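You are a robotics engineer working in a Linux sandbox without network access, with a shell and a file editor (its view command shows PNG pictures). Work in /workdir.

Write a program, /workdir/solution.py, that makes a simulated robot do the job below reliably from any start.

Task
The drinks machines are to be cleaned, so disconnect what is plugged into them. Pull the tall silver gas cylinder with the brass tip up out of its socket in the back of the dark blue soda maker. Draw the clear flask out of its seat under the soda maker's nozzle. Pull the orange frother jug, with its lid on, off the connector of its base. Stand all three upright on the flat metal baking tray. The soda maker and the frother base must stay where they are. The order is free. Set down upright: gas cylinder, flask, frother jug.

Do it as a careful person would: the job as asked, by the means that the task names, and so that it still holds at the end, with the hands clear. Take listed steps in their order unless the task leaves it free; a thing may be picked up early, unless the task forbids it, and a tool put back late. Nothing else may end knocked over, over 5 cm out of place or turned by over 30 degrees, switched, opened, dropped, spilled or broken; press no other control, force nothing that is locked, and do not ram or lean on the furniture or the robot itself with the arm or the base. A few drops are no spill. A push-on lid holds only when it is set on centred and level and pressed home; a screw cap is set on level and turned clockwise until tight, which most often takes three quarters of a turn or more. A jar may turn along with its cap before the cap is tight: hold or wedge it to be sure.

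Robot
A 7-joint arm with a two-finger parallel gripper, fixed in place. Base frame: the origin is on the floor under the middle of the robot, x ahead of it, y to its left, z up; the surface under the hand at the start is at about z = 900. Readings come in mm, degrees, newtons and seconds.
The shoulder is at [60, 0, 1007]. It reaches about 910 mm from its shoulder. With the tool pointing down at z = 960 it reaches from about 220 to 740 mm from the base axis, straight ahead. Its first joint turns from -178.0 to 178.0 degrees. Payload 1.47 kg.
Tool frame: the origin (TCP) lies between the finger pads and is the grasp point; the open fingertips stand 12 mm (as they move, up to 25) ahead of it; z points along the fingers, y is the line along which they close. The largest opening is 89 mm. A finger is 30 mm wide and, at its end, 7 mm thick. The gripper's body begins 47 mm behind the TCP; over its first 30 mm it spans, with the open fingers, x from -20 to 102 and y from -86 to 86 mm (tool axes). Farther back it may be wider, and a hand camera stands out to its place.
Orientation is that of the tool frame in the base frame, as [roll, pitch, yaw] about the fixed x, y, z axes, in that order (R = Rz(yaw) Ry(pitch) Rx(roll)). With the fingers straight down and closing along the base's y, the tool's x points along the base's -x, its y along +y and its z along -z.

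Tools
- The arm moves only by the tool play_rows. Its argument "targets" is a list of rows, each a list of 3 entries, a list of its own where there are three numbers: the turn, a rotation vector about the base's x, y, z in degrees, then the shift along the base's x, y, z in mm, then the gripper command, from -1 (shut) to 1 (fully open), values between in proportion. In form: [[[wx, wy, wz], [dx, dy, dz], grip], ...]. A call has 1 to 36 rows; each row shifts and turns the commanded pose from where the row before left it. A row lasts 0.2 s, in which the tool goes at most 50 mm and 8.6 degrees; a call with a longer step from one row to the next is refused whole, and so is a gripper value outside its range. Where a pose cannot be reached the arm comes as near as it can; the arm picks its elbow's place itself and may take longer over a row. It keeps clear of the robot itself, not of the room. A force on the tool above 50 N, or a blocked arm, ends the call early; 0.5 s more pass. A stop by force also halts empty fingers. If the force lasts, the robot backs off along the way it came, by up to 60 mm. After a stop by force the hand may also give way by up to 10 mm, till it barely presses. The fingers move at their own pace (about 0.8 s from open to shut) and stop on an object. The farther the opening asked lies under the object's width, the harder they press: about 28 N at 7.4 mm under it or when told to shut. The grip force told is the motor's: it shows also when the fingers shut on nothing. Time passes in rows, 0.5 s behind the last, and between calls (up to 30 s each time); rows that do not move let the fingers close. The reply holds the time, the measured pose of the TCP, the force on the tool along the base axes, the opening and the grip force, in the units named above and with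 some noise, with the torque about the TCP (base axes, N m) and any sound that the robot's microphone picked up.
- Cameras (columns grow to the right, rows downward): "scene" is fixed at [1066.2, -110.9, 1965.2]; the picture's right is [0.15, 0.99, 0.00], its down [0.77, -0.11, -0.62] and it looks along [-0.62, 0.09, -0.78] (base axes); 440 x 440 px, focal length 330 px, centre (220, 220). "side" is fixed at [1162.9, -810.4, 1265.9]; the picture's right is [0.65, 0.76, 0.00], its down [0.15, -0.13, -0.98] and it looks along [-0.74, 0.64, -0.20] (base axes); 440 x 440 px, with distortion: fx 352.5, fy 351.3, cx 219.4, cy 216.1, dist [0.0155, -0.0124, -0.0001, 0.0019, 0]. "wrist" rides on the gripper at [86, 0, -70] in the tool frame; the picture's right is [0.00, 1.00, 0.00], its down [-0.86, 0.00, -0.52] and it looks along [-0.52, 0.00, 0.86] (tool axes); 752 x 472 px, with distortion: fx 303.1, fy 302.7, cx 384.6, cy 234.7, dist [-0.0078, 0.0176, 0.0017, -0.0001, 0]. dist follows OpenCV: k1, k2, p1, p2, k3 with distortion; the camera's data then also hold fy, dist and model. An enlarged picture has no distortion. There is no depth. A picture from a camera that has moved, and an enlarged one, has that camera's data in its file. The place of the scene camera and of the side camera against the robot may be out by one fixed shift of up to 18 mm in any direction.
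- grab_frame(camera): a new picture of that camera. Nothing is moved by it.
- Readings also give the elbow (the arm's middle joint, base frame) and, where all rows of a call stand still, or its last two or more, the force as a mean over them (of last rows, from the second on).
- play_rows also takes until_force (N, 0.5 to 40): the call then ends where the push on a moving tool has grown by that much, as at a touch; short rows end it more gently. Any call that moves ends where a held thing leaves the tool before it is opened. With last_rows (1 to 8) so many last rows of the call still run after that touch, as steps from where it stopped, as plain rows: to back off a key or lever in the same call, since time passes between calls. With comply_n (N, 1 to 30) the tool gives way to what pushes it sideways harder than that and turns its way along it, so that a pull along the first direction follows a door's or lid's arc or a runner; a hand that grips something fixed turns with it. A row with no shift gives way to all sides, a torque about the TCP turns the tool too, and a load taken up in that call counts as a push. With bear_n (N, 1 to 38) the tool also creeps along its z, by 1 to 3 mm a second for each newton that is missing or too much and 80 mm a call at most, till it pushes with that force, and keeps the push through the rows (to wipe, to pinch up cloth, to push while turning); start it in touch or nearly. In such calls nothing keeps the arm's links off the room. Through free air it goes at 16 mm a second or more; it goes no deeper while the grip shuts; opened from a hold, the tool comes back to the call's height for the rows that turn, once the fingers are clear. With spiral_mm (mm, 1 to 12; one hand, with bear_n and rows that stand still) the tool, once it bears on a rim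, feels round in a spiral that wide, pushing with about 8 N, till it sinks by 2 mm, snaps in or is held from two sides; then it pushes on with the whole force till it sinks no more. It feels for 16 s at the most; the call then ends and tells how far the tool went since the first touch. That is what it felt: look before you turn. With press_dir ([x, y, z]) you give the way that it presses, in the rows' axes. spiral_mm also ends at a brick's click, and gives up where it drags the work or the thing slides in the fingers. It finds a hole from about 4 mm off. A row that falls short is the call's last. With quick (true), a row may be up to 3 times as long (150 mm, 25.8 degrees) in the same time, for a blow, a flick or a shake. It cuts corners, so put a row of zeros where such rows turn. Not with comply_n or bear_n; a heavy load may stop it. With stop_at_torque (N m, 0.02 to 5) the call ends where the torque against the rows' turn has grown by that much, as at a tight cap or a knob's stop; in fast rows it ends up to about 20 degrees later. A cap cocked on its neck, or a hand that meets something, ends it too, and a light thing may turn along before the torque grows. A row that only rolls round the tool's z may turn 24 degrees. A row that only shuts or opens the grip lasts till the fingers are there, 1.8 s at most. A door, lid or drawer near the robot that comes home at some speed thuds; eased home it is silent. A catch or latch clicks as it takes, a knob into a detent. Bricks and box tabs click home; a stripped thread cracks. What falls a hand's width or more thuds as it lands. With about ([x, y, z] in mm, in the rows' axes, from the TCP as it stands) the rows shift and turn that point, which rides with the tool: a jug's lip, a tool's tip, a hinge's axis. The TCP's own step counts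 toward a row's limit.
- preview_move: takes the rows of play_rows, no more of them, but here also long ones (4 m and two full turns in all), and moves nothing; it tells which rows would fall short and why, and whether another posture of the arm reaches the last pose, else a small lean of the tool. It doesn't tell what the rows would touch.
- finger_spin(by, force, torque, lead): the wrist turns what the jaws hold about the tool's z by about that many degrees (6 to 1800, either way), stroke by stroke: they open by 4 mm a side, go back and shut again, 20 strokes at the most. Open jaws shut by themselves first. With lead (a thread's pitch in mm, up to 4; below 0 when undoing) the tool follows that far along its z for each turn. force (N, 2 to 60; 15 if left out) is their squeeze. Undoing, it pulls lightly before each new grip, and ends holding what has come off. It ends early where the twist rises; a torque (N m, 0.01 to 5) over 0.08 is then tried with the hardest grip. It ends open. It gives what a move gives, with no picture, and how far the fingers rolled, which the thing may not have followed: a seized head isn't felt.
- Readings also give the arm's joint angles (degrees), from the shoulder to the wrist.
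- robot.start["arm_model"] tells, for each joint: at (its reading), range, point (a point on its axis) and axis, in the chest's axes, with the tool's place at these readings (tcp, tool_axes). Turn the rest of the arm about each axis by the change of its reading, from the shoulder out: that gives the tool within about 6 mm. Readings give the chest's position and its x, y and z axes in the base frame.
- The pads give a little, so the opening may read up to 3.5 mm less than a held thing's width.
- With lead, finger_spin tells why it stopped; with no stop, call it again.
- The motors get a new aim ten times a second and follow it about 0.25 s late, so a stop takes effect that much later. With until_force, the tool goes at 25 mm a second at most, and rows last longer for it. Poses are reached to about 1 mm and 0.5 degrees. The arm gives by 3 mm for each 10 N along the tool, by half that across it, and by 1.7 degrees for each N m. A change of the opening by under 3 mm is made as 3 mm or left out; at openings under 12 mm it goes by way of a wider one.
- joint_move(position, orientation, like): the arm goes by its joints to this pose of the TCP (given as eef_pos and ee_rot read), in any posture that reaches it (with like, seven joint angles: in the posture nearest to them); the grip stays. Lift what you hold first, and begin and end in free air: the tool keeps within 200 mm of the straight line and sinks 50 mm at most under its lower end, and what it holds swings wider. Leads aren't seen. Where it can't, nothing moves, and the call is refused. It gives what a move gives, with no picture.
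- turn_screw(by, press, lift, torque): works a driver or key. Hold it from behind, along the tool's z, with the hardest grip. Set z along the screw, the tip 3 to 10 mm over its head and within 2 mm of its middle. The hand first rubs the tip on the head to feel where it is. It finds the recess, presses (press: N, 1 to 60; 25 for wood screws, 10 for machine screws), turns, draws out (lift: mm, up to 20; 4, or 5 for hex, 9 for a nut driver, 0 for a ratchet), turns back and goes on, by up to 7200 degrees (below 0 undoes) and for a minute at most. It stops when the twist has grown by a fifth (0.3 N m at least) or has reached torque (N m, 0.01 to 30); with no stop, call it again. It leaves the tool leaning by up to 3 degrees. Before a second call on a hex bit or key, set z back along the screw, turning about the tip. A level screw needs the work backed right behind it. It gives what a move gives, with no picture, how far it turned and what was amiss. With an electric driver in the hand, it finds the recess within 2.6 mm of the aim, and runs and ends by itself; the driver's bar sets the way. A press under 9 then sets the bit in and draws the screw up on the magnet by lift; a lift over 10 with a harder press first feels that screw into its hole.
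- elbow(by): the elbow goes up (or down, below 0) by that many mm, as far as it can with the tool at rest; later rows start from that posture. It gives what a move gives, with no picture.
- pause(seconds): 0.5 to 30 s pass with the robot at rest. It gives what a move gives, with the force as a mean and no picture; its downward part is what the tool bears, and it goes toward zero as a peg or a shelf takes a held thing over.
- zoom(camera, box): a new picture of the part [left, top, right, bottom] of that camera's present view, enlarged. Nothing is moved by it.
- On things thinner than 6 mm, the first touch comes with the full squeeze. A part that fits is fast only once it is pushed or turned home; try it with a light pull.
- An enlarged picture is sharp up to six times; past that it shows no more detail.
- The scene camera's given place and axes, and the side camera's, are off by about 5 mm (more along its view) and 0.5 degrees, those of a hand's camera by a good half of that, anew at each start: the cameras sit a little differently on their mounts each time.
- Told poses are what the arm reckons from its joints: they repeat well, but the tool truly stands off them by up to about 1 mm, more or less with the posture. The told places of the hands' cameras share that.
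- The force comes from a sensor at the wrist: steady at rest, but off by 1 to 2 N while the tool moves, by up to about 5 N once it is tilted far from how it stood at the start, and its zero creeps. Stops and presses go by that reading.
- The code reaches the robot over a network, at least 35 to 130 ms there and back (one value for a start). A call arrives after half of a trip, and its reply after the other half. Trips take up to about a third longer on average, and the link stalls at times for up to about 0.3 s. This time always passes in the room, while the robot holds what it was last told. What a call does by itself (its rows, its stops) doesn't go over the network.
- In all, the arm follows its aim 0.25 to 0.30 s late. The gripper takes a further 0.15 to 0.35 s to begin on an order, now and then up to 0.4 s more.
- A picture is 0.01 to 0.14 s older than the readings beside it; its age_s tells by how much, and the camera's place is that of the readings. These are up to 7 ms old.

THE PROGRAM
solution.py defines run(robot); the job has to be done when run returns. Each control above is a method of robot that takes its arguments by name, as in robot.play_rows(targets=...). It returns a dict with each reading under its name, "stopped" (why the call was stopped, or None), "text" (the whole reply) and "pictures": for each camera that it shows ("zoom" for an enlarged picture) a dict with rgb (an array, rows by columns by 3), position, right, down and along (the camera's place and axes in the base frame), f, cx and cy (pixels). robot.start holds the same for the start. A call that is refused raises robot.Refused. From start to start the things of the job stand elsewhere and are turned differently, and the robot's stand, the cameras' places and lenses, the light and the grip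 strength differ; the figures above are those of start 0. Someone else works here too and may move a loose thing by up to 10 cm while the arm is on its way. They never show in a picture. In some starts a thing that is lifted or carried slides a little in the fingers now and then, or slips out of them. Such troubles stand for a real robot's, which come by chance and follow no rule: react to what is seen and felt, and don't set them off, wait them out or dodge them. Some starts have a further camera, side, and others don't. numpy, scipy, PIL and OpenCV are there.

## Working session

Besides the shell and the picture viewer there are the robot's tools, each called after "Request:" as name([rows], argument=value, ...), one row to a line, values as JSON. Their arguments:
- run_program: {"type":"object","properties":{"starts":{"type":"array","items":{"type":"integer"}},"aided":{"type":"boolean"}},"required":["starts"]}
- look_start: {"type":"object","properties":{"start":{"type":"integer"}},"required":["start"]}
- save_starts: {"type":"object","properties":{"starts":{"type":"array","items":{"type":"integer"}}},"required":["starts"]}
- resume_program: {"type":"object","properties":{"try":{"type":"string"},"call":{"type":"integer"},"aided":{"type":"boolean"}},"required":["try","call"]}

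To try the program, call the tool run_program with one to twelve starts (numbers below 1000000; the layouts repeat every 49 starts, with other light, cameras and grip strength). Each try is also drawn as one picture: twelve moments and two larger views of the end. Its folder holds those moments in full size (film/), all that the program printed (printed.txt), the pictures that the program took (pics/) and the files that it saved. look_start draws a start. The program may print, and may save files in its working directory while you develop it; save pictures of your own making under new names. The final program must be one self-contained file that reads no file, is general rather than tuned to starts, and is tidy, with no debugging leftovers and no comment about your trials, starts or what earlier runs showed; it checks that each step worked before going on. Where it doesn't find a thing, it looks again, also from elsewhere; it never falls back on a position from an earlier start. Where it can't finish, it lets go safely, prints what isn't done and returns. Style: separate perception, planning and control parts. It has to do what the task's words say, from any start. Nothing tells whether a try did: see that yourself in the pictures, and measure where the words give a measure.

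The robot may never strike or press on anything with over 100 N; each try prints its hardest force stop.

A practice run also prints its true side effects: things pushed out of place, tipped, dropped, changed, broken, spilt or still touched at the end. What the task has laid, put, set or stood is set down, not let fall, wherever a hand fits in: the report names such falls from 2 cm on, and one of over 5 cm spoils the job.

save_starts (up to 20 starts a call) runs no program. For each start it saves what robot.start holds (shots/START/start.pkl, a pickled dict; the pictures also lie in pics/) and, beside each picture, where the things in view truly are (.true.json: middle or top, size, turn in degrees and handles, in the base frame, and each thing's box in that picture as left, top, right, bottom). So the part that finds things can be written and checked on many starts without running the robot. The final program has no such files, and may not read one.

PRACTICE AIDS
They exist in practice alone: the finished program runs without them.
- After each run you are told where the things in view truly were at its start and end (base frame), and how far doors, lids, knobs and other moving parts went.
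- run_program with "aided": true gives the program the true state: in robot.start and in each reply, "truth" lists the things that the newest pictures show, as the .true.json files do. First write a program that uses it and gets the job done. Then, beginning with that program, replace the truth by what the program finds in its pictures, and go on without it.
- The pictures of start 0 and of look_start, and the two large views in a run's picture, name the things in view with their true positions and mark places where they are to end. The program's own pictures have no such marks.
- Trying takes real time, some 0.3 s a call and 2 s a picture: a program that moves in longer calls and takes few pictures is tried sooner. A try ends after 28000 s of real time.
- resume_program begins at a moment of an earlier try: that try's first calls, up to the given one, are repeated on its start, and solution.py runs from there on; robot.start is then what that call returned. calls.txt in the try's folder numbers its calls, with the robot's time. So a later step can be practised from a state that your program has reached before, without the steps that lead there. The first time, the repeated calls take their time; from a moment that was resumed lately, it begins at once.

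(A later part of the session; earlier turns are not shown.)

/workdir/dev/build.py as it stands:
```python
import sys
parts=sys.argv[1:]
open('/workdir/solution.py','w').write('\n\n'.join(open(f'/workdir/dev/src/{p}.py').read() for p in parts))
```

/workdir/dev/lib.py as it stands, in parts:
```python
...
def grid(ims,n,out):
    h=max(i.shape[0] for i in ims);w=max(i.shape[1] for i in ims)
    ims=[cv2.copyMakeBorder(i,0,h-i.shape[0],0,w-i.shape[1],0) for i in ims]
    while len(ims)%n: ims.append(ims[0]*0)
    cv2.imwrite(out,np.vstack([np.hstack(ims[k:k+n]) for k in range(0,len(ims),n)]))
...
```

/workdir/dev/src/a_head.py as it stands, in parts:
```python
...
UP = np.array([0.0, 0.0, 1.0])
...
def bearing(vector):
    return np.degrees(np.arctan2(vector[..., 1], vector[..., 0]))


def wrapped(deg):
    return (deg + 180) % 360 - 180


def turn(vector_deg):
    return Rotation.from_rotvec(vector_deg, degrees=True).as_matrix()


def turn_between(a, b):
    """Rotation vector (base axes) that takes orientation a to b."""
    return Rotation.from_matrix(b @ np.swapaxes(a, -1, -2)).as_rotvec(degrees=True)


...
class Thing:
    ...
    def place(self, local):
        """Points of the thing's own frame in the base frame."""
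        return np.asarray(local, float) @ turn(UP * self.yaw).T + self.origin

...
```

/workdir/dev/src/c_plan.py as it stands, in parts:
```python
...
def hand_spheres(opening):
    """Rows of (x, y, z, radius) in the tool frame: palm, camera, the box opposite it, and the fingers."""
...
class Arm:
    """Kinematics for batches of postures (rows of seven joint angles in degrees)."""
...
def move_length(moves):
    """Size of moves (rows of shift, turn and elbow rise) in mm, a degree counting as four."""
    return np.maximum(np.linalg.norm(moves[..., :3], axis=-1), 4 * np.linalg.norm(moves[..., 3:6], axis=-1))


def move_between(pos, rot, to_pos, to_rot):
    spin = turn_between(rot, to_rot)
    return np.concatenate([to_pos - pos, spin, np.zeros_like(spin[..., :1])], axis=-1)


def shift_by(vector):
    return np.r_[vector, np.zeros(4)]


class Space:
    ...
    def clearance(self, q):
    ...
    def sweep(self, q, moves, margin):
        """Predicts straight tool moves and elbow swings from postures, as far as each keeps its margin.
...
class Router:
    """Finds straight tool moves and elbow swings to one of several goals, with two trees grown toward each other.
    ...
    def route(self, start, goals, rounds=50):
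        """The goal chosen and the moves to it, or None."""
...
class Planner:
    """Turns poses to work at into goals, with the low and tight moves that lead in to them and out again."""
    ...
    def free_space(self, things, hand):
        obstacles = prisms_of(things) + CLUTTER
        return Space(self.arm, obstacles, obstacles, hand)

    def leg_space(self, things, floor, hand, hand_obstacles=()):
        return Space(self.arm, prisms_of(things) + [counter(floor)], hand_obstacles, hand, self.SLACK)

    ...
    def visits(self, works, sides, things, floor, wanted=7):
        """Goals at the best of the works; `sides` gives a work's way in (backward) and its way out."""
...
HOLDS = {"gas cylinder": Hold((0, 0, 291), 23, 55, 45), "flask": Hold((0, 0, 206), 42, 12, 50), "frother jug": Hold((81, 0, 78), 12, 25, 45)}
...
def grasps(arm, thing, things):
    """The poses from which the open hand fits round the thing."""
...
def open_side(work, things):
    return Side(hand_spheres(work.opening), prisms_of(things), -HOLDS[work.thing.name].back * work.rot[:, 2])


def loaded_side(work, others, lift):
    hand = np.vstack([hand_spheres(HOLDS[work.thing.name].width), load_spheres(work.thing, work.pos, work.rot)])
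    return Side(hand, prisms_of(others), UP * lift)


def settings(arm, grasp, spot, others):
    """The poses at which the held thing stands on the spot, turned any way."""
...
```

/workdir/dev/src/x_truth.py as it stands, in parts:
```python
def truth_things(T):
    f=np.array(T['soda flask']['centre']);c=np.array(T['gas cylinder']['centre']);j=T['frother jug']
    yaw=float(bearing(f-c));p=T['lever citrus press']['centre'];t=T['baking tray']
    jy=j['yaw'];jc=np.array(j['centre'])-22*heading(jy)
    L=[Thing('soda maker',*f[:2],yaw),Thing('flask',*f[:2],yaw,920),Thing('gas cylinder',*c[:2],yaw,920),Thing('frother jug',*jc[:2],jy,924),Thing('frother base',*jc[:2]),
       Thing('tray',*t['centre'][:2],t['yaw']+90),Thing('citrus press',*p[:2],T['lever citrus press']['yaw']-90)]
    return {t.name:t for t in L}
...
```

```bash
cd /workdir; cat > dev/src/x_ctl.py <<'E'
import time,json
class Body:
    def __init__(self, robot):
        self.robot=robot;self.T={};self.note(robot.start);self.grip=1.0;self.log=[]
    def note(self,o):
        for t in o.get('truth',[]): self.T[t['name']]=t
        self.reply=o
        if 'joint angles' in o:
            self.q=np.array(o['joint angles']);self.pos=np.array(o['eef_pos']);self.rot=Rotation.from_euler('xyz',o['ee_rot'],degrees=True).as_matrix()
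        return o
    def call(self,name,tag='',**k):
        o=self.note(getattr(self.robot,name)(**k))
        if tag or o.get('stopped'): print('@',tag,name,o['clock'],o['eef_pos'],o['ee_rot'],'F',o['ft_force'],'T',o['torque'],'w',o['gripper_width'],o['gripper_force'],o['stopped'] or '',[l for l in o['text'].split('\n') if 'sound' in l.lower() or 'heard' in l.lower()] or '')
        return o
    def move(self,move,pace=30,tag='',**k):
        if move[6]: return self.call('elbow',tag,by=float(move[6]))
        n=max(2,int(np.ceil(1.35*move_length(move*[1,1,1,1.4,1.4,1.4,1])/pace)))
        t=(np.arange(n)+0.5)/n;w=np.minimum(1,np.minimum(t,1-t)/0.25);w/=w.sum()
        rows=[[(move[3:6]*s).tolist(),(move[:3]*s).tolist(),self.grip] for s in w]
        for part in np.array_split(np.arange(n),1+(n-1)//36):
            o=self.call('play_rows',tag,targets=[rows[i] for i in part],**k)
            if o['stopped']: break
        return o
    def fingers(self,opening,tag=''):
        self.grip=opening/44.5-1
        return self.call('play_rows',tag,targets=[[[0,0,0],[0,0,0],self.grip]]*3)
    def run(self,moves,space,pace=30,tag='',**k):
        pos,rot=self.pos,self.rot
        for m in moves:
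            if not m.any(): continue
            pos,rot=pos+m[:3],turn(m[3:6])@rot
            mv=m if m[6] else move_between(self.pos,self.rot,pos,rot)
            want=space.sweep(self.q,mv,-999)[0][0];q0=self.q
            o=self.move(mv,pace,tag,**k)
            print('  ','e' if m[6] else 'm',mv.round(0),'qerr',np.abs(self.q-want).max().round(1),'perr',np.linalg.norm(self.pos-pos).round(1),np.linalg.norm(turn_between(self.rot,rot)).round(1),'room',space.clearance(self.q)[0].round())
            if o['stopped']: return False
        return True
    def shot(self,*cams):
        for c in cams: self.call('grab_frame',camera=c)
def run(robot):
    b=Body(robot);arm=Arm(robot.start);rng=np.random.default_rng(0);P=Planner(arm,rng)
    K=truth_things(b.T);tray=K.pop('tray')
    for name,d in (('frother jug',(-20,-115,3)),('flask',(50,40,3)),('gas cylinder',(-70,100,3))):
        print('=====',name)
        things=list(K.values());others=[v for k,v in K.items() if k!=name]
        goals=P.visits(grasps(arm,K[name],things),lambda w:(open_side(w,things),loaded_side(w,others,HOLDS[name].lift)),others,112)
        H=hand_spheres(62 if name=='flask' else 44);sp=P.free_space(things,H)
        r=Router(sp,P.leg_space(others,112,H),rng).route(b.q,goals)
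        if r is None: print('NO GRASP');continue
        g,moves=r;w=g.work;print('work',w.pos.round(),bearing(w.rot[:,2]).round(),w.rot[2].round(2),w.opening)
        b.fingers(w.opening)
        if not b.run(moves,sp): return
        b.shot('wrist')
        if not b.run(g.legs[:2],sp,15): return
        b.shot('wrist')
        b.move(move_between(b.pos,b.rot,w.pos,w.rot),10,'in',until_force=8)
        b.fingers(0,'shut');b.shot('wrist')
        for k in range(3): b.move(g.legs[3]/3,5,'lift');b.call('pause','w',seconds=0.5)
        b.run(g.legs[4:],sp,15,'out');b.call('pause','w',seconds=0.5);b.shot('wrist','scene');print({k:(v['centre'],v.get('tilt')) for k,v in b.T.items() if name in k})
        HL=loaded_side(w,others,0).hand;sp=P.free_space(others,HL)
        goals=P.visits(settings(arm,w,tray.place(d),others),lambda s:(loaded_side(s,others,40),open_side(s,others+[s.thing])),others,70)
        r=Router(sp,P.leg_space(others,70,HL),rng,True).route(b.q,goals)
        if r is None: print('NO PLACE');return
        p,moves=r
        if not b.run(moves,sp,25): return
        b.shot('wrist')
        if not b.run(p.legs[:2],sp,15): return
        b.call('pause','w',seconds=0.5);b.shot('wrist','scene');print({k:(v['centre'],v.get('tilt')) for k,v in b.T.items() if name in k},'want z',p.work.pos[2])
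        b.move(shift_by(-UP*55),4,'down',until_force=2.5);b.call('pause','w',seconds=0.5)
        b.fingers(w.opening,'open');b.run(p.legs[3:],sp,15);b.shot('wrist');K[name]=p.work.thing
E
python3 dev/build.py a_head c_plan x_truth x_ctl
```

```text
(no output)
```

Request:
run_program(starts=[0], aided=true)

```text
start 0: the program ran to its end; ended at 239 s after 100 calls; force stops 0; side effects: none; picture: runs/012_start0/film.png
truly, at the start (base frame, mm): gas cylinder middle [396.0, 281.0, 1073.0], turned 97.0 degrees; baking tray middle [570.0, -458.0, 909.0], turned -90.0 degrees; soda flask middle [518.0, 295.0, 1028.0], turned 97.0 degrees; frother jug middle [560.0, 472.0, 987.0], turned 90.0 degrees; soda maker middle [464.0, 289.0, 1075.0], turned 97.0 degrees; milk frother base middle [577.0, 450.0, 915.0], turned 90.0 degrees; citrus press ram middle [550.0, -170.0, 1209.0], slid to -0.0 (shut 0.0, open 85.0); citrus press lever middle [472.0, -121.0, 1428.0], turned to -0.0 degrees (shut 0.0, open 105.0); lever citrus press middle [535.0, -170.0, 1095.0], turned 90.0 degrees; gas key middle [518.0, 295.0, 1228.0], slid to -0.0 (shut 0.0, open 3.0); soda maker head middle [515.0, 295.0, 1197.0], slid to 0.4 (shut 0.0, open 30.0); lettuce heart leaf middle [640.0, 35.0, 911.0], turned 90.0 degrees; salad plate middle [670.0, 35.0, 910.0], turned 90.0 degrees; lettuce heart leaf middle [700.0, 35.0, 912.0], turned 90.0 degrees
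truly, at the end (base frame, mm): gas cylinder middle [500.0, -360.0, 1056.0], turned 84.0 degrees; baking tray middle [569.0, -458.0, 909.0], turned -90.0 degrees; soda flask middle [622.0, -418.0, 1011.0], turned 10.0 degrees; frother jug middle [548.0, -547.0, 966.0], turned 96.0 degrees; soda maker middle [464.0, 289.0, 1075.0], turned 97.0 degrees; milk frother base middle [577.0, 450.0, 915.0], turned 90.0 degrees; citrus press ram middle [550.0, -170.0, 1209.0], slid to -0.0 (shut 0.0, open 85.0); lever citrus press middle [535.0, -170.0, 1095.0], turned 90.0 degrees; frother lid middle [549.0, -570.0, 1037.0], turned 109.0 degrees; citrus press lever middle [472.0, -121.0, 1428.0], turned to -0.0 degrees (shut 0.0, open 105.0); juice glass middle [740.0, -240.0, 945.0], turned 180.0 degrees
truly, parts that move: citrus press ram slides from 0 (shut) to 85 (open) mm: -0 at the start, -0 to -0 on the way, -0 at the end; citrus press lever turns from 0 (shut) to 105 (open) degrees: -0 at the start, -0 to -0 on the way, -0 at the end; gas key slides from 0 (shut) to 3 (open) mm: -0 at the start, -0 to -0 on the way, -0 at the end; soda maker head slides from 0 (shut) to 30 (open) mm: 0.4 at the start, 0.2 to 0.4 on the way, 0.2 at the end; frother key slides from 0 (shut) to 3 (open) mm: -0 at the start, -0 to -0 on the way, -0 at the end; egg boiler switch turns from -8 (shut) to 8 (open) degrees: -8 at the start, -8 to -8 on the way, -8 at the end; spinner basket turns from 0 (shut) to 360 (open) degrees: 0 at the start, 0 to 0 on the way, 0 at the end; spinner crank turns from 0 (shut) to 360 (open) degrees: 0 at the start, 0 to 0 on the way, 0 at the end
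5.  -33.  -42.   17.    0.] qerr 0.4 perr 0.8 0.3 room 33.0
   m [  -9.  568.   -9. -126.  -53.    7.    0.] qerr 5.9 perr 0.8 0.5 room 22.0
@ in play_rows 195.4 [391.5, 277.6, 1212.5] [-179.9, -70.1, 31.2] F [-0.9, 0.0, 0.0] T [0.01, -0.06, -0.07] w 44.0 0.1  
@ shut play_rows 197.4 [391.1, 277.5, 1213.2] [-179.7, -70.2, 31.3] F [-0.2, 1.1, 2.5] T [0.08, -0.11, -0.05] w 23.6 27.7  
@ lift play_rows 200.0 [392.0, 277.9, 1231.5] [-179.8, -69.9, 31.4] F [-0.4, -0.1, -9.3] T [0.01, 0.0, -0.03] w 23.6 27.8  
@ w pause 201.1 [392.1, 277.8, 1231.3] [-179.9, -69.8, 31.5] F [-0.8, -0.2, -9.5] T [0.01, -0.04, -0.05] w 23.6 28.5  
@ lift play_rows 202.8 [391.4, 277.4, 1249.5] [180.0, -69.8, 31.6] F [-1.4, -0.6, -9.3] T [-0.01, -0.01, -0.05] w 23.6 27.7  
@ w pause 203.9 [391.7, 277.7, 1249.7] [-179.9, -69.9, 31.5] F [-0.7, -0.3, -9.7] T [0.03, -0.06, -0.03] w 23.6 27.8  
@ lift play_rows 205.6 [391.6, 278.4, 1266.9] [-179.9, -69.8, 31.4] F [-0.9, -0.2, -9.2] T [-0.01, -0.02, -0.06] w 23.6 28.1  
@ w pause 206.7 [391.6, 278.3, 1267.2] [180.0, -69.8, 31.5] F [-0.8, 0.1, -9.2] T [-0.03, -0.01, -0.09] w 23.6 28.3  
@ out play_rows 210.2 [361.5, 223.4, 1408.4] [-180.0, -70.1, 33.6] F [-0.7, -0.1, -9.5] T [0.02, -0.04, -0.06] w 23.6 28.1  
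   m [-30. -55. 140.   0.  -0.   2.   0.] qerr 0.3 perr 1.0 0.4 room 36.0
@ w pause 211.3 [361.4, 223.2, 1408.6] [180.0, -70.2, 33.6] F [-0.8, -0.1, -9.3] T [0.0, -0.03, -0.06] w 23.6 27.8  
{'gas cylinder': ([366.0, 226.0, 1268.0], 0)}
   m [   1. -511.  -17.   -0.   -0.  -34.    0.] qerr 1.0 perr 0.5 0.7 room 35.0
   m [132. -73. -47.  -0.  -0.   9.   0.] qerr 0.8 perr 1.3 0.6 room 27.0
   m [   0.    0. -108.    0.   -0.   11.    0.] qerr 0.4 perr 0.9 0.3 room -83.0
@ w pause 230.0 [495.3, -359.5, 1234.6] [179.4, -70.0, 20.0] F [-0.7, -0.1, -9.1] T [0.0, 0.01, -0.03] w 23.6 27.9  
{'gas cylinder': ([500.0, -358.0, 1094.0], 0)} want z 1196.052120859954
@ down play_rows 233.8 [495.2, -360.4, 1197.3] [179.3, -70.1, 20.0] F [-0.3, -0.3, -6.5] T [0.01, -0.09, -0.03] w 23.6 27.8 stopped in row 15: the force on the tool changed by as much as was asked; the commanded pose now lies on the row's line, as far along as the tool got 
@ w pause 234.9 [495.1, -360.3, 1197.3] [179.2, -70.1, 20.1] F [-0.8, 0.0, -8.4] T [-0.02, -0.05, -0.06] w 23.6 27.9  
@ open play_rows 236.8 [495.2, -359.4, 1197.3] [179.3, -70.1, 20.1] F [-0.9, 0.1, 0.1] T [0.01, -0.06, -0.06] w 44.0 0.1  
   m [-40. -14.  15.   0.   0.   0.   0.] qerr 0.4 perr 0.7 0.1 room -104.0
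```

```bash
cd /workdir; cut -c1-190 runs/012_start0/printed.txt | grep -v '^@ lift' | head -64; ls runs/012_start0/pics | grep png | tr '\n' ' '
```

```text
===== frother jug
work [ 549.  533. 1010.] -10.0 [ 0.81  0.   -0.59] 28
   m [-129.  295.   12.   40.  -19.  -82.    0.] qerr 0.5 perr 0.7 0.2 room 39.0
   m [ 235.  216. -147.   57.   -4.  -74.    0.] qerr 0.6 perr 1.6 0.2 room 33.0
   m [  0.   0. -63.  -0.  -0.  -6.   0.] qerr 0.5 perr 0.9 0.1 room -8.0
@ in play_rows 22.7 [549.1, 532.9, 1009.3] [179.8, -54.1, -10.1] F [-0.5, 0.0, 0.2] T [0.01, -0.02, 0.02] w 28.1 0.0  
@ shut play_rows 25.4 [548.9, 533.4, 1009.3] [-179.7, -54.1, -10.5] F [-0.5, -0.2, 0.3] T [0.17, -0.01, -0.04] w 12.1 27.6  
@ w pause 28.1 [548.9, 533.8, 1018.7] [179.8, -53.7, -10.1] F [-0.6, 0.1, -3.5] T [0.31, 0.03, 0.0] w 12.1 27.6  
@ w pause 31.4 [548.9, 533.5, 1026.1] [179.8, -53.7, -10.1] F [-0.6, 0.2, -3.8] T [0.29, 0.0, -0.02] w 12.1 28.1  
@ w pause 33.7 [548.6, 533.3, 1034.6] [179.8, -53.7, -10.1] F [-0.4, 0.2, -3.7] T [0.3, 0.02, 0.0] w 12.1 27.6  
@ out play_rows 36.6 [492.1, 522.3, 1142.8] [-179.9, -53.9, -21.8] F [-0.9, 0.6, -3.1] T [0.28, -0.04, -0.02] w 12.1 27.4  
   m [-57. -11. 107.   0.  -0. -11.   0.] qerr 1.0 perr 1.0 0.3 room 25.0
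@ w pause 37.7 [491.8, 522.3, 1142.5] [-180.0, -53.9, -21.7] F [-0.7, 0.3, -3.3] T [0.31, -0.01, 0.0] w 12.1 28.1  
{'frother jug': ([491.0, 460.0, 1120.0], 1)}
   m [-213.  -80.  162.   -0.   -0.   57.    0.] qerr 0.2 perr 0.3 0.3 room 37.0
   m [  39. -550.  223.    0.   -0.  -15.    0.] qerr 1.5 perr 0.7 0.7 room 41.0
   m [ 171. -375. -310.    0.    0.   -1.    0.] qerr 1.0 perr 1.3 0.1 room 49.0
   m [   9.  -23. -187.    0.    0.    0.    0.] qerr 0.4 perr 0.9 0.4 room -83.0
@ w pause 68.4 [498.3, -504.6, 1029.0] [-179.4, -53.8, 19.5] F [-0.5, -0.1, -3.7] T [0.25, 0.16, 0.0] w 12.1 28.0  
{'frother jug': ([542.0, -550.0, 1001.0], 10)} want z 989.2289935320946
@ down play_rows 71.6 [498.6, -504.8, 1001.8] [-179.8, -53.9, 19.8] F [-0.3, -0.1, -2.3] T [0.12, 0.02, -0.03] w 12.1 28.7 stopped in row 12: the force on the tool changed by as much as was 
@ w pause 72.7 [498.7, -504.8, 1001.9] [-179.7, -53.9, 19.7] F [-0.5, -0.4, -2.8] T [0.17, 0.06, -0.03] w 12.1 27.8  
@ open play_rows 74.4 [498.7, -504.7, 1001.9] [-179.7, -53.9, 19.7] F [-0.3, -0.1, 0.0] T [0.03, -0.05, 0.01] w 28.4 0.0  
   m [-34. -12.  26.   0.   0.   0.   0.] qerr 0.3 perr 1.2 0.0 room -81.0
   m [ 0.  1. 85.  0.  0.  0.  0.] qerr 0.7 perr 0.5 0.0 room 2.0
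===== flask
work [ 520.  289. 1128.] 107.0 [-0.97  0.   -0.26] 62
   m [-177.  429.  326.    0.  -28.   57.    0.] qerr 0.7 perr 0.8 0.3 room 56.0
   m [219. 309. -17.  73. 129. -13.   0.] qerr 1.5 perr 0.7 0.4 room 67.0
   m [  52.  -77. -278.   10.   57.   -6.    0.] qerr 0.6 perr 1.1 0.3 room 35.0
   m [ 2.  3. -3.  0. -0.  2.  0.] qerr 0.2 perr 0.7 0.1 room 33.0
   m [-26.  97.  -0.   0.   0.  49.   0.] qerr 0.7 perr 1.0 0.2 room -17.0
@ in play_rows 118.6 [519.9, 288.7, 1127.7] [-179.6, 75.0, -72.9] F [-0.1, -0.8, -0.3] T [0.07, -0.03, -0.08] w 62.4 0.1  
@ shut play_rows 120.5 [519.9, 288.7, 1127.8] [-179.4, 75.0, -72.7] F [-0.6, -1.0, -0.1] T [0.06, -0.06, -0.12] w 43.2 27.2  
@ w pause 122.8 [519.8, 288.9, 1132.2] [-179.2, 75.0, -72.5] F [-0.4, -0.8, -0.2] T [0.04, -0.07, -0.11] w 42.8 26.4  
@ w pause 125.0 [519.7, 288.9, 1135.7] [-179.5, 75.0, -72.8] F [0.1, -0.3, -1.7] T [0.06, -0.02, -0.03] w 42.8 26.8  
@ w pause 127.2 [519.7, 288.9, 1140.1] [-179.5, 75.0, -72.8] F [-0.2, -0.4, -1.5] T [0.04, -0.04, -0.07] w 42.8 26.4  
@ out play_rows 133.7 [559.1, 171.2, 1140.6] [180.0, 74.8, -129.0] F [-0.5, -0.2, -1.2] T [0.01, -0.05, -0.04] w 42.8 27.0  
   m [  40. -117.    0.    0.    0.  -56.    0.] qerr 0.9 perr 1.2 0.2 room 33.0
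@ out play_rows 139.2 [386.6, 156.6, 1334.9] [179.7, 75.0, -115.6] F [-0.7, -0.5, -1.4] T [0.04, -0.07, -0.08] w 42.8 26.5  
   m [-173.  -15.  195.    0.   -0.   14.    0.] qerr 0.9 perr 1.0 0.2 room 35.0
@ w pause 140.3 [386.7, 156.6, 1334.8] [179.6, 75.0, -115.6] F [-0.5, -0.6, -1.3] T [0.03, -0.05, -0.04] w 42.8 26.6  
{'soda flask': ([389.0, 163.0, 1231.0], 0)}
   m [-103. -169.  225.    0.   -0.   16.    0.] qerr 0.6 perr 0.7 0.4 room 49.0
   m [ 184. -302.  -36.   -0.    0.  -63.    0.] qerr 0.5 perr 0.5 0.4 room 62.0
   m [ 159.  -15. -192.   -0.   -0.   -8.    0.] qerr 1.1 perr 1.1 0.2 room 38.0
   m [ -13.  -89. -179.    0.   -0.    1.    0.] qerr 0.5 perr 0.9 0.2 room -92.0
@ w pause 165.3 [613.6, -418.7, 1151.4] [-179.6, 75.1, -169.6] F [-1.1, 0.1, -0.9] T [0.0, 0.01, -0.05] w 40.8 27.6  
{'soda flask': ([619.0, -418.0, 1042.0], 2)} want z 1110.8117333157177
@ down play_rows 168.5 [613.4, -419.3, 1122.1] [-179.6, 75.2, -169.6] F [-0.7, 0.0, 0.5] T [0.0, -0.04, -0.02] w 40.8 27.7 stopped in row 12: the force on the tool changed by as much as was 
@ w pause 169.6 [613.4, -419.3, 1122.1] [-179.5, 75.2, -169.6] F [-0.5, 0.2, 0.3] T [0.0, -0.03, -0.04] w 40.8 27.7  
@ open play_rows 171.5 [613.4, -419.3, 1122.1] [-179.5, 75.2, -169.6] F [-0.9, 0.0, 0.0] T [0.01, -0.05, -0.03] w 62.1 0.0  
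   m [-48.  -8.  13.   0.   0.   0.   0.] qerr 0.6 perr 0.7 0.0 room -96.0
   m [-1.  2. 17.  0.  0. -0.  0.] qerr 0.2 perr 0.7 0.1 room -80.0
===== gas cylinder
work [ 391.  278. 1213.] 32.0 [ 0.94  0.   -0.34] 44
   m [-201.  114.   85.  -33.  -42.   17.    0.] qerr 0.4 perr 0.8 0.3 room 33.0
   m [  -9.  568.   -9. -126.  -53.    7.    0.] qerr 5.9 perr 0.8 0.5 room 22.0
@ in play_rows 195.4 [391.5, 277.6, 1212.5] [-179.9, -70.1, 31.2] F [-0.9, 0.0, 0.0] T [0.01, -0.06, -0.07] w 44.0 0.1  
@ shut play_rows 197.4 [391.1, 277.5, 1213.2] [-179.7, -70.2, 31.3] F [-0.2, 1.1, 2.5] T [0.08, -0.11, -0.05] w 23.6 27.7  
@ w pause 201.1 [392.1, 277.8, 1231.3] [-179.9, -69.8, 31.5] F [-0.8, -0.2, -9.5] T [0.01, -0.04, -0.05] w 23.6 28.5  
@ w pause 203.9 [391.7, 277.7, 1249.7] [-179.9, -69.9, 31.5] F [-0.7, -0.3, -9.7] T [0.03, -0.06, -0.03] w 23.6 27.8  
@ w pause 206.7 [391.6, 278.3, 1267.2] [180.0, -69.8, 31.5] F [-0.8, 0.1, -9.2] T [-0.03, -0.01, -0.09] w 23.6 28.3  
@ out play_rows 210.2 [361.5, 223.4, 1408.4] [-180.0, -70.1, 33.6] F [-0.7, -0.1, -9.5] T [0.02, -0.04, -0.06] w 23.6 28.1  
000_scene.png 000_side.png 000_wrist.png 007_wrist.png 009_wrist.png 013_wrist.png 024_wrist.png 025_scene.png 032_wrist.png 036_wrist.png 037_scene.png 044_wrist.png 053_wrist.png 057_wrist.png 060_wrist.png 072_wrist.png 073_scene.png 079_wrist.png 082_wrist.png 083_scene.png 090_wrist.png 095_wrist.png 096_wrist.png 100_wrist.png 110_wrist.png 111_scene.png 115_wrist.png 118_wrist.png 119_scene.png 124_wrist.png 
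```

View /workdir/runs/012_start0/film.png

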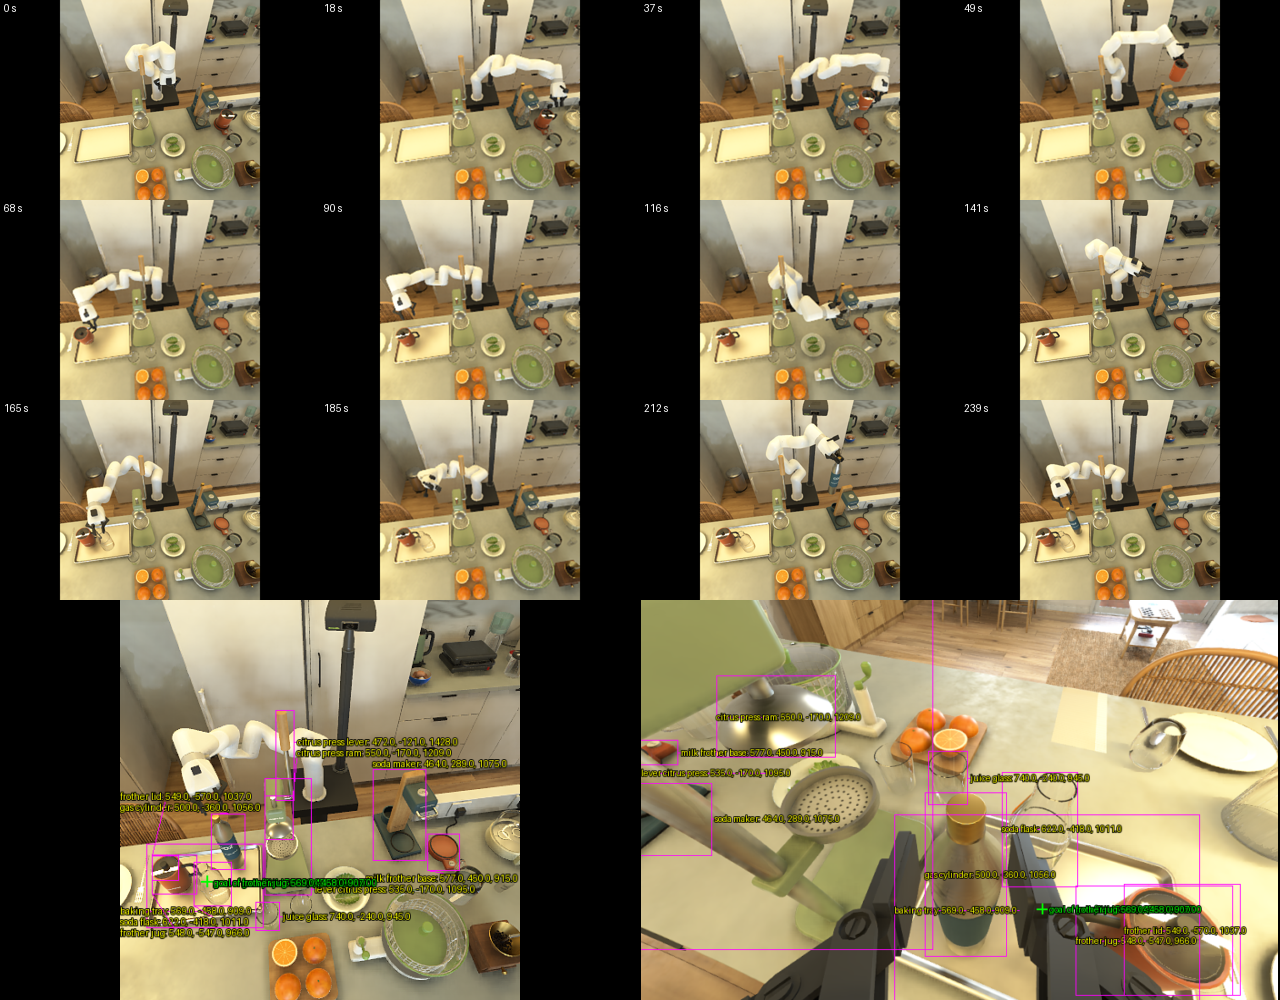

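```bash
cd /workdir; python3 - <<'E'
import sys; sys.path.insert(0,'dev')
import lib,cv2
d='runs/012_start0/pics/'
ims=[cv2.resize(cv2.imread(d+f'{n}_wrist.png'),None,fx=0.62,fy=0.62,interpolation=cv2.INTER_AREA) for n in ['009','024','036','057','072','082','096','100','118']]
lib.grid(ims,3,'dev/m1.png')
E
```

```text
(no output)
```

View /workdir/dev/m1.png

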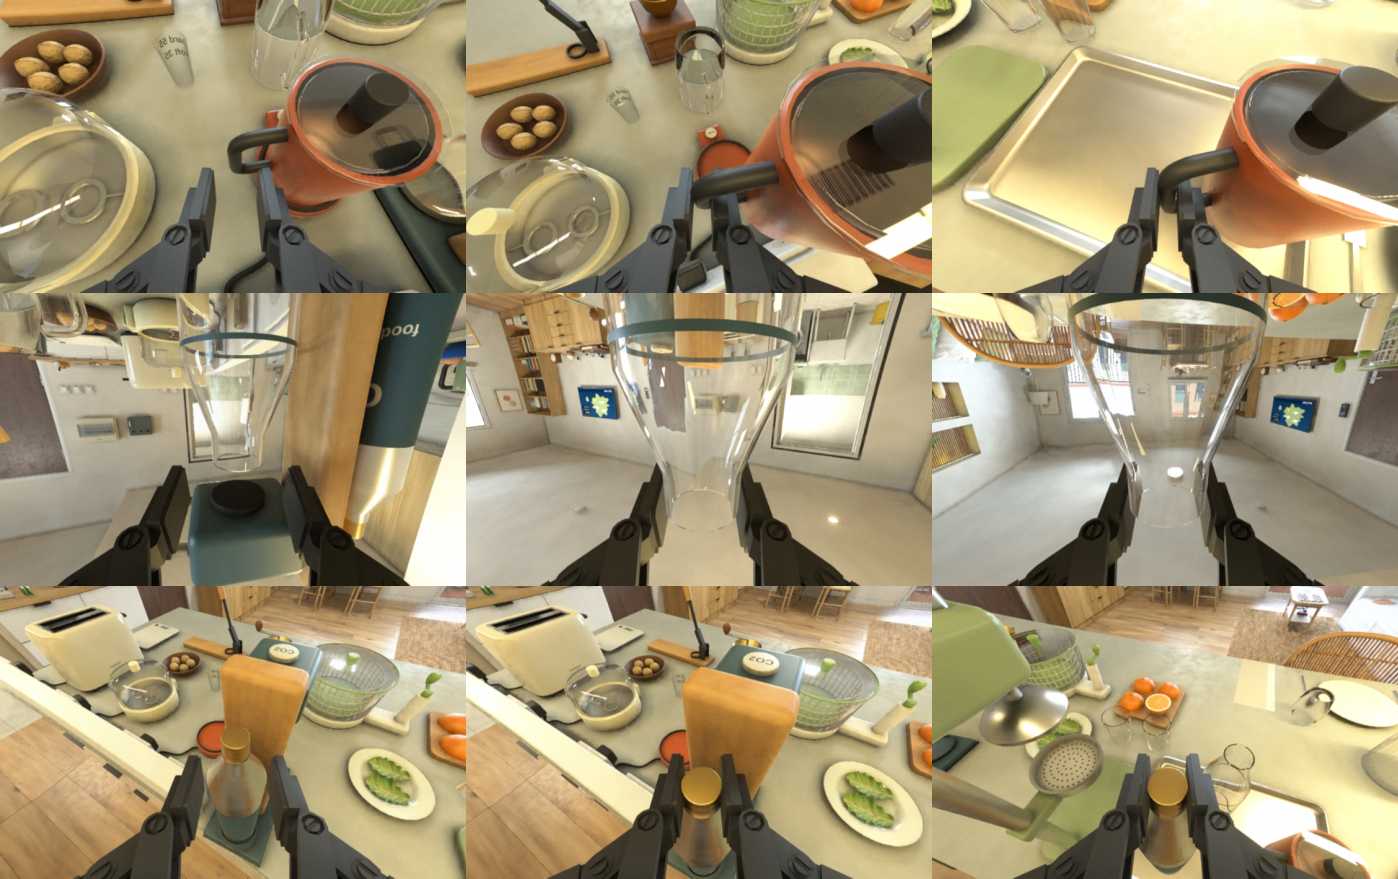

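```bash
cd /workdir; python3 - <<'E'
s=open('dev/src/x_ctl.py').read()
s=s.replace('''            print('  ','e' if m[6] else 'm',mv.round(0),'qerr',np.abs(self.q-want).max().round(1),'perr',np.linalg.norm(self.pos-pos).round(1),np.linalg.norm(turn_between(self.rot,rot)).round(1),'room',space.clearance(self.q)[0].round())
''','''            print('  ','e' if m[6] else 'm',mv.round(0),'qerr',np.abs(self.q-want).max().round(1),'perr',np.linalg.norm(self.pos-pos).round(1),np.linalg.norm(turn_between(self.rot,rot)).round(1),'room',space.clearance(self.q)[0].round())
            if self.held: self.slip()
''').replace("self.grip=1.0;","self.grip=1.0;self.held=None;")
s=s.replace('''    def shot(self''','''    def slip(self):
        self.shot('wrist');t=self.T[self.held];az=bearing(self.rot[:,2]);o=self.reply
        print('SLIP',self.held,o['clock'],((np.array(t['centre'])-self.pos)@turn(UP*az)).round(0),'tilt',t['tilt'],'yaw',round(wrapped(t['yaw']-az)),'w',o['gripper_width'],o['gripper_force'],'F',o['ft_force'][2],'T',(np.array(o['torque'])@turn(UP*az)).round(2))
    def shot(self''')
s=s.replace("b.fingers(0,'shut');b.shot('wrist')","b.fingers(0,'shut');b.held=name.replace('flask','soda flask');b.slip()")
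s=s.replace("for k in range(3): b.move(g.legs[3]/3,5,'lift');b.call('pause','w',seconds=0.5)","b.move(g.legs[3],5,'lift');b.slip()")
s=s.replace(";b.shot('wrist','scene');print({k:(v['centre'],v.get('tilt')) for k,v in b.T.items() if name in k})","")
s=s.replace(";b.shot('wrist','scene');print({k:(v['centre'],v.get('tilt')) for k,v in b.T.items() if name in k},'want z',p.work.pos[2])",";b.held=None")
s=s.replace("('flask',(50,40,3)),('gas cylinder',(-70,100,3))","('flask',(60,70,3)),('gas cylinder',(-70,110,3))")
s+="    print(' '*2600)\n"
open('dev/src/x_ctl.py','w').write(s)
E
python3 dev/build.py a_head c_plan x_truth x_ctl
```

```text
(no output)
```

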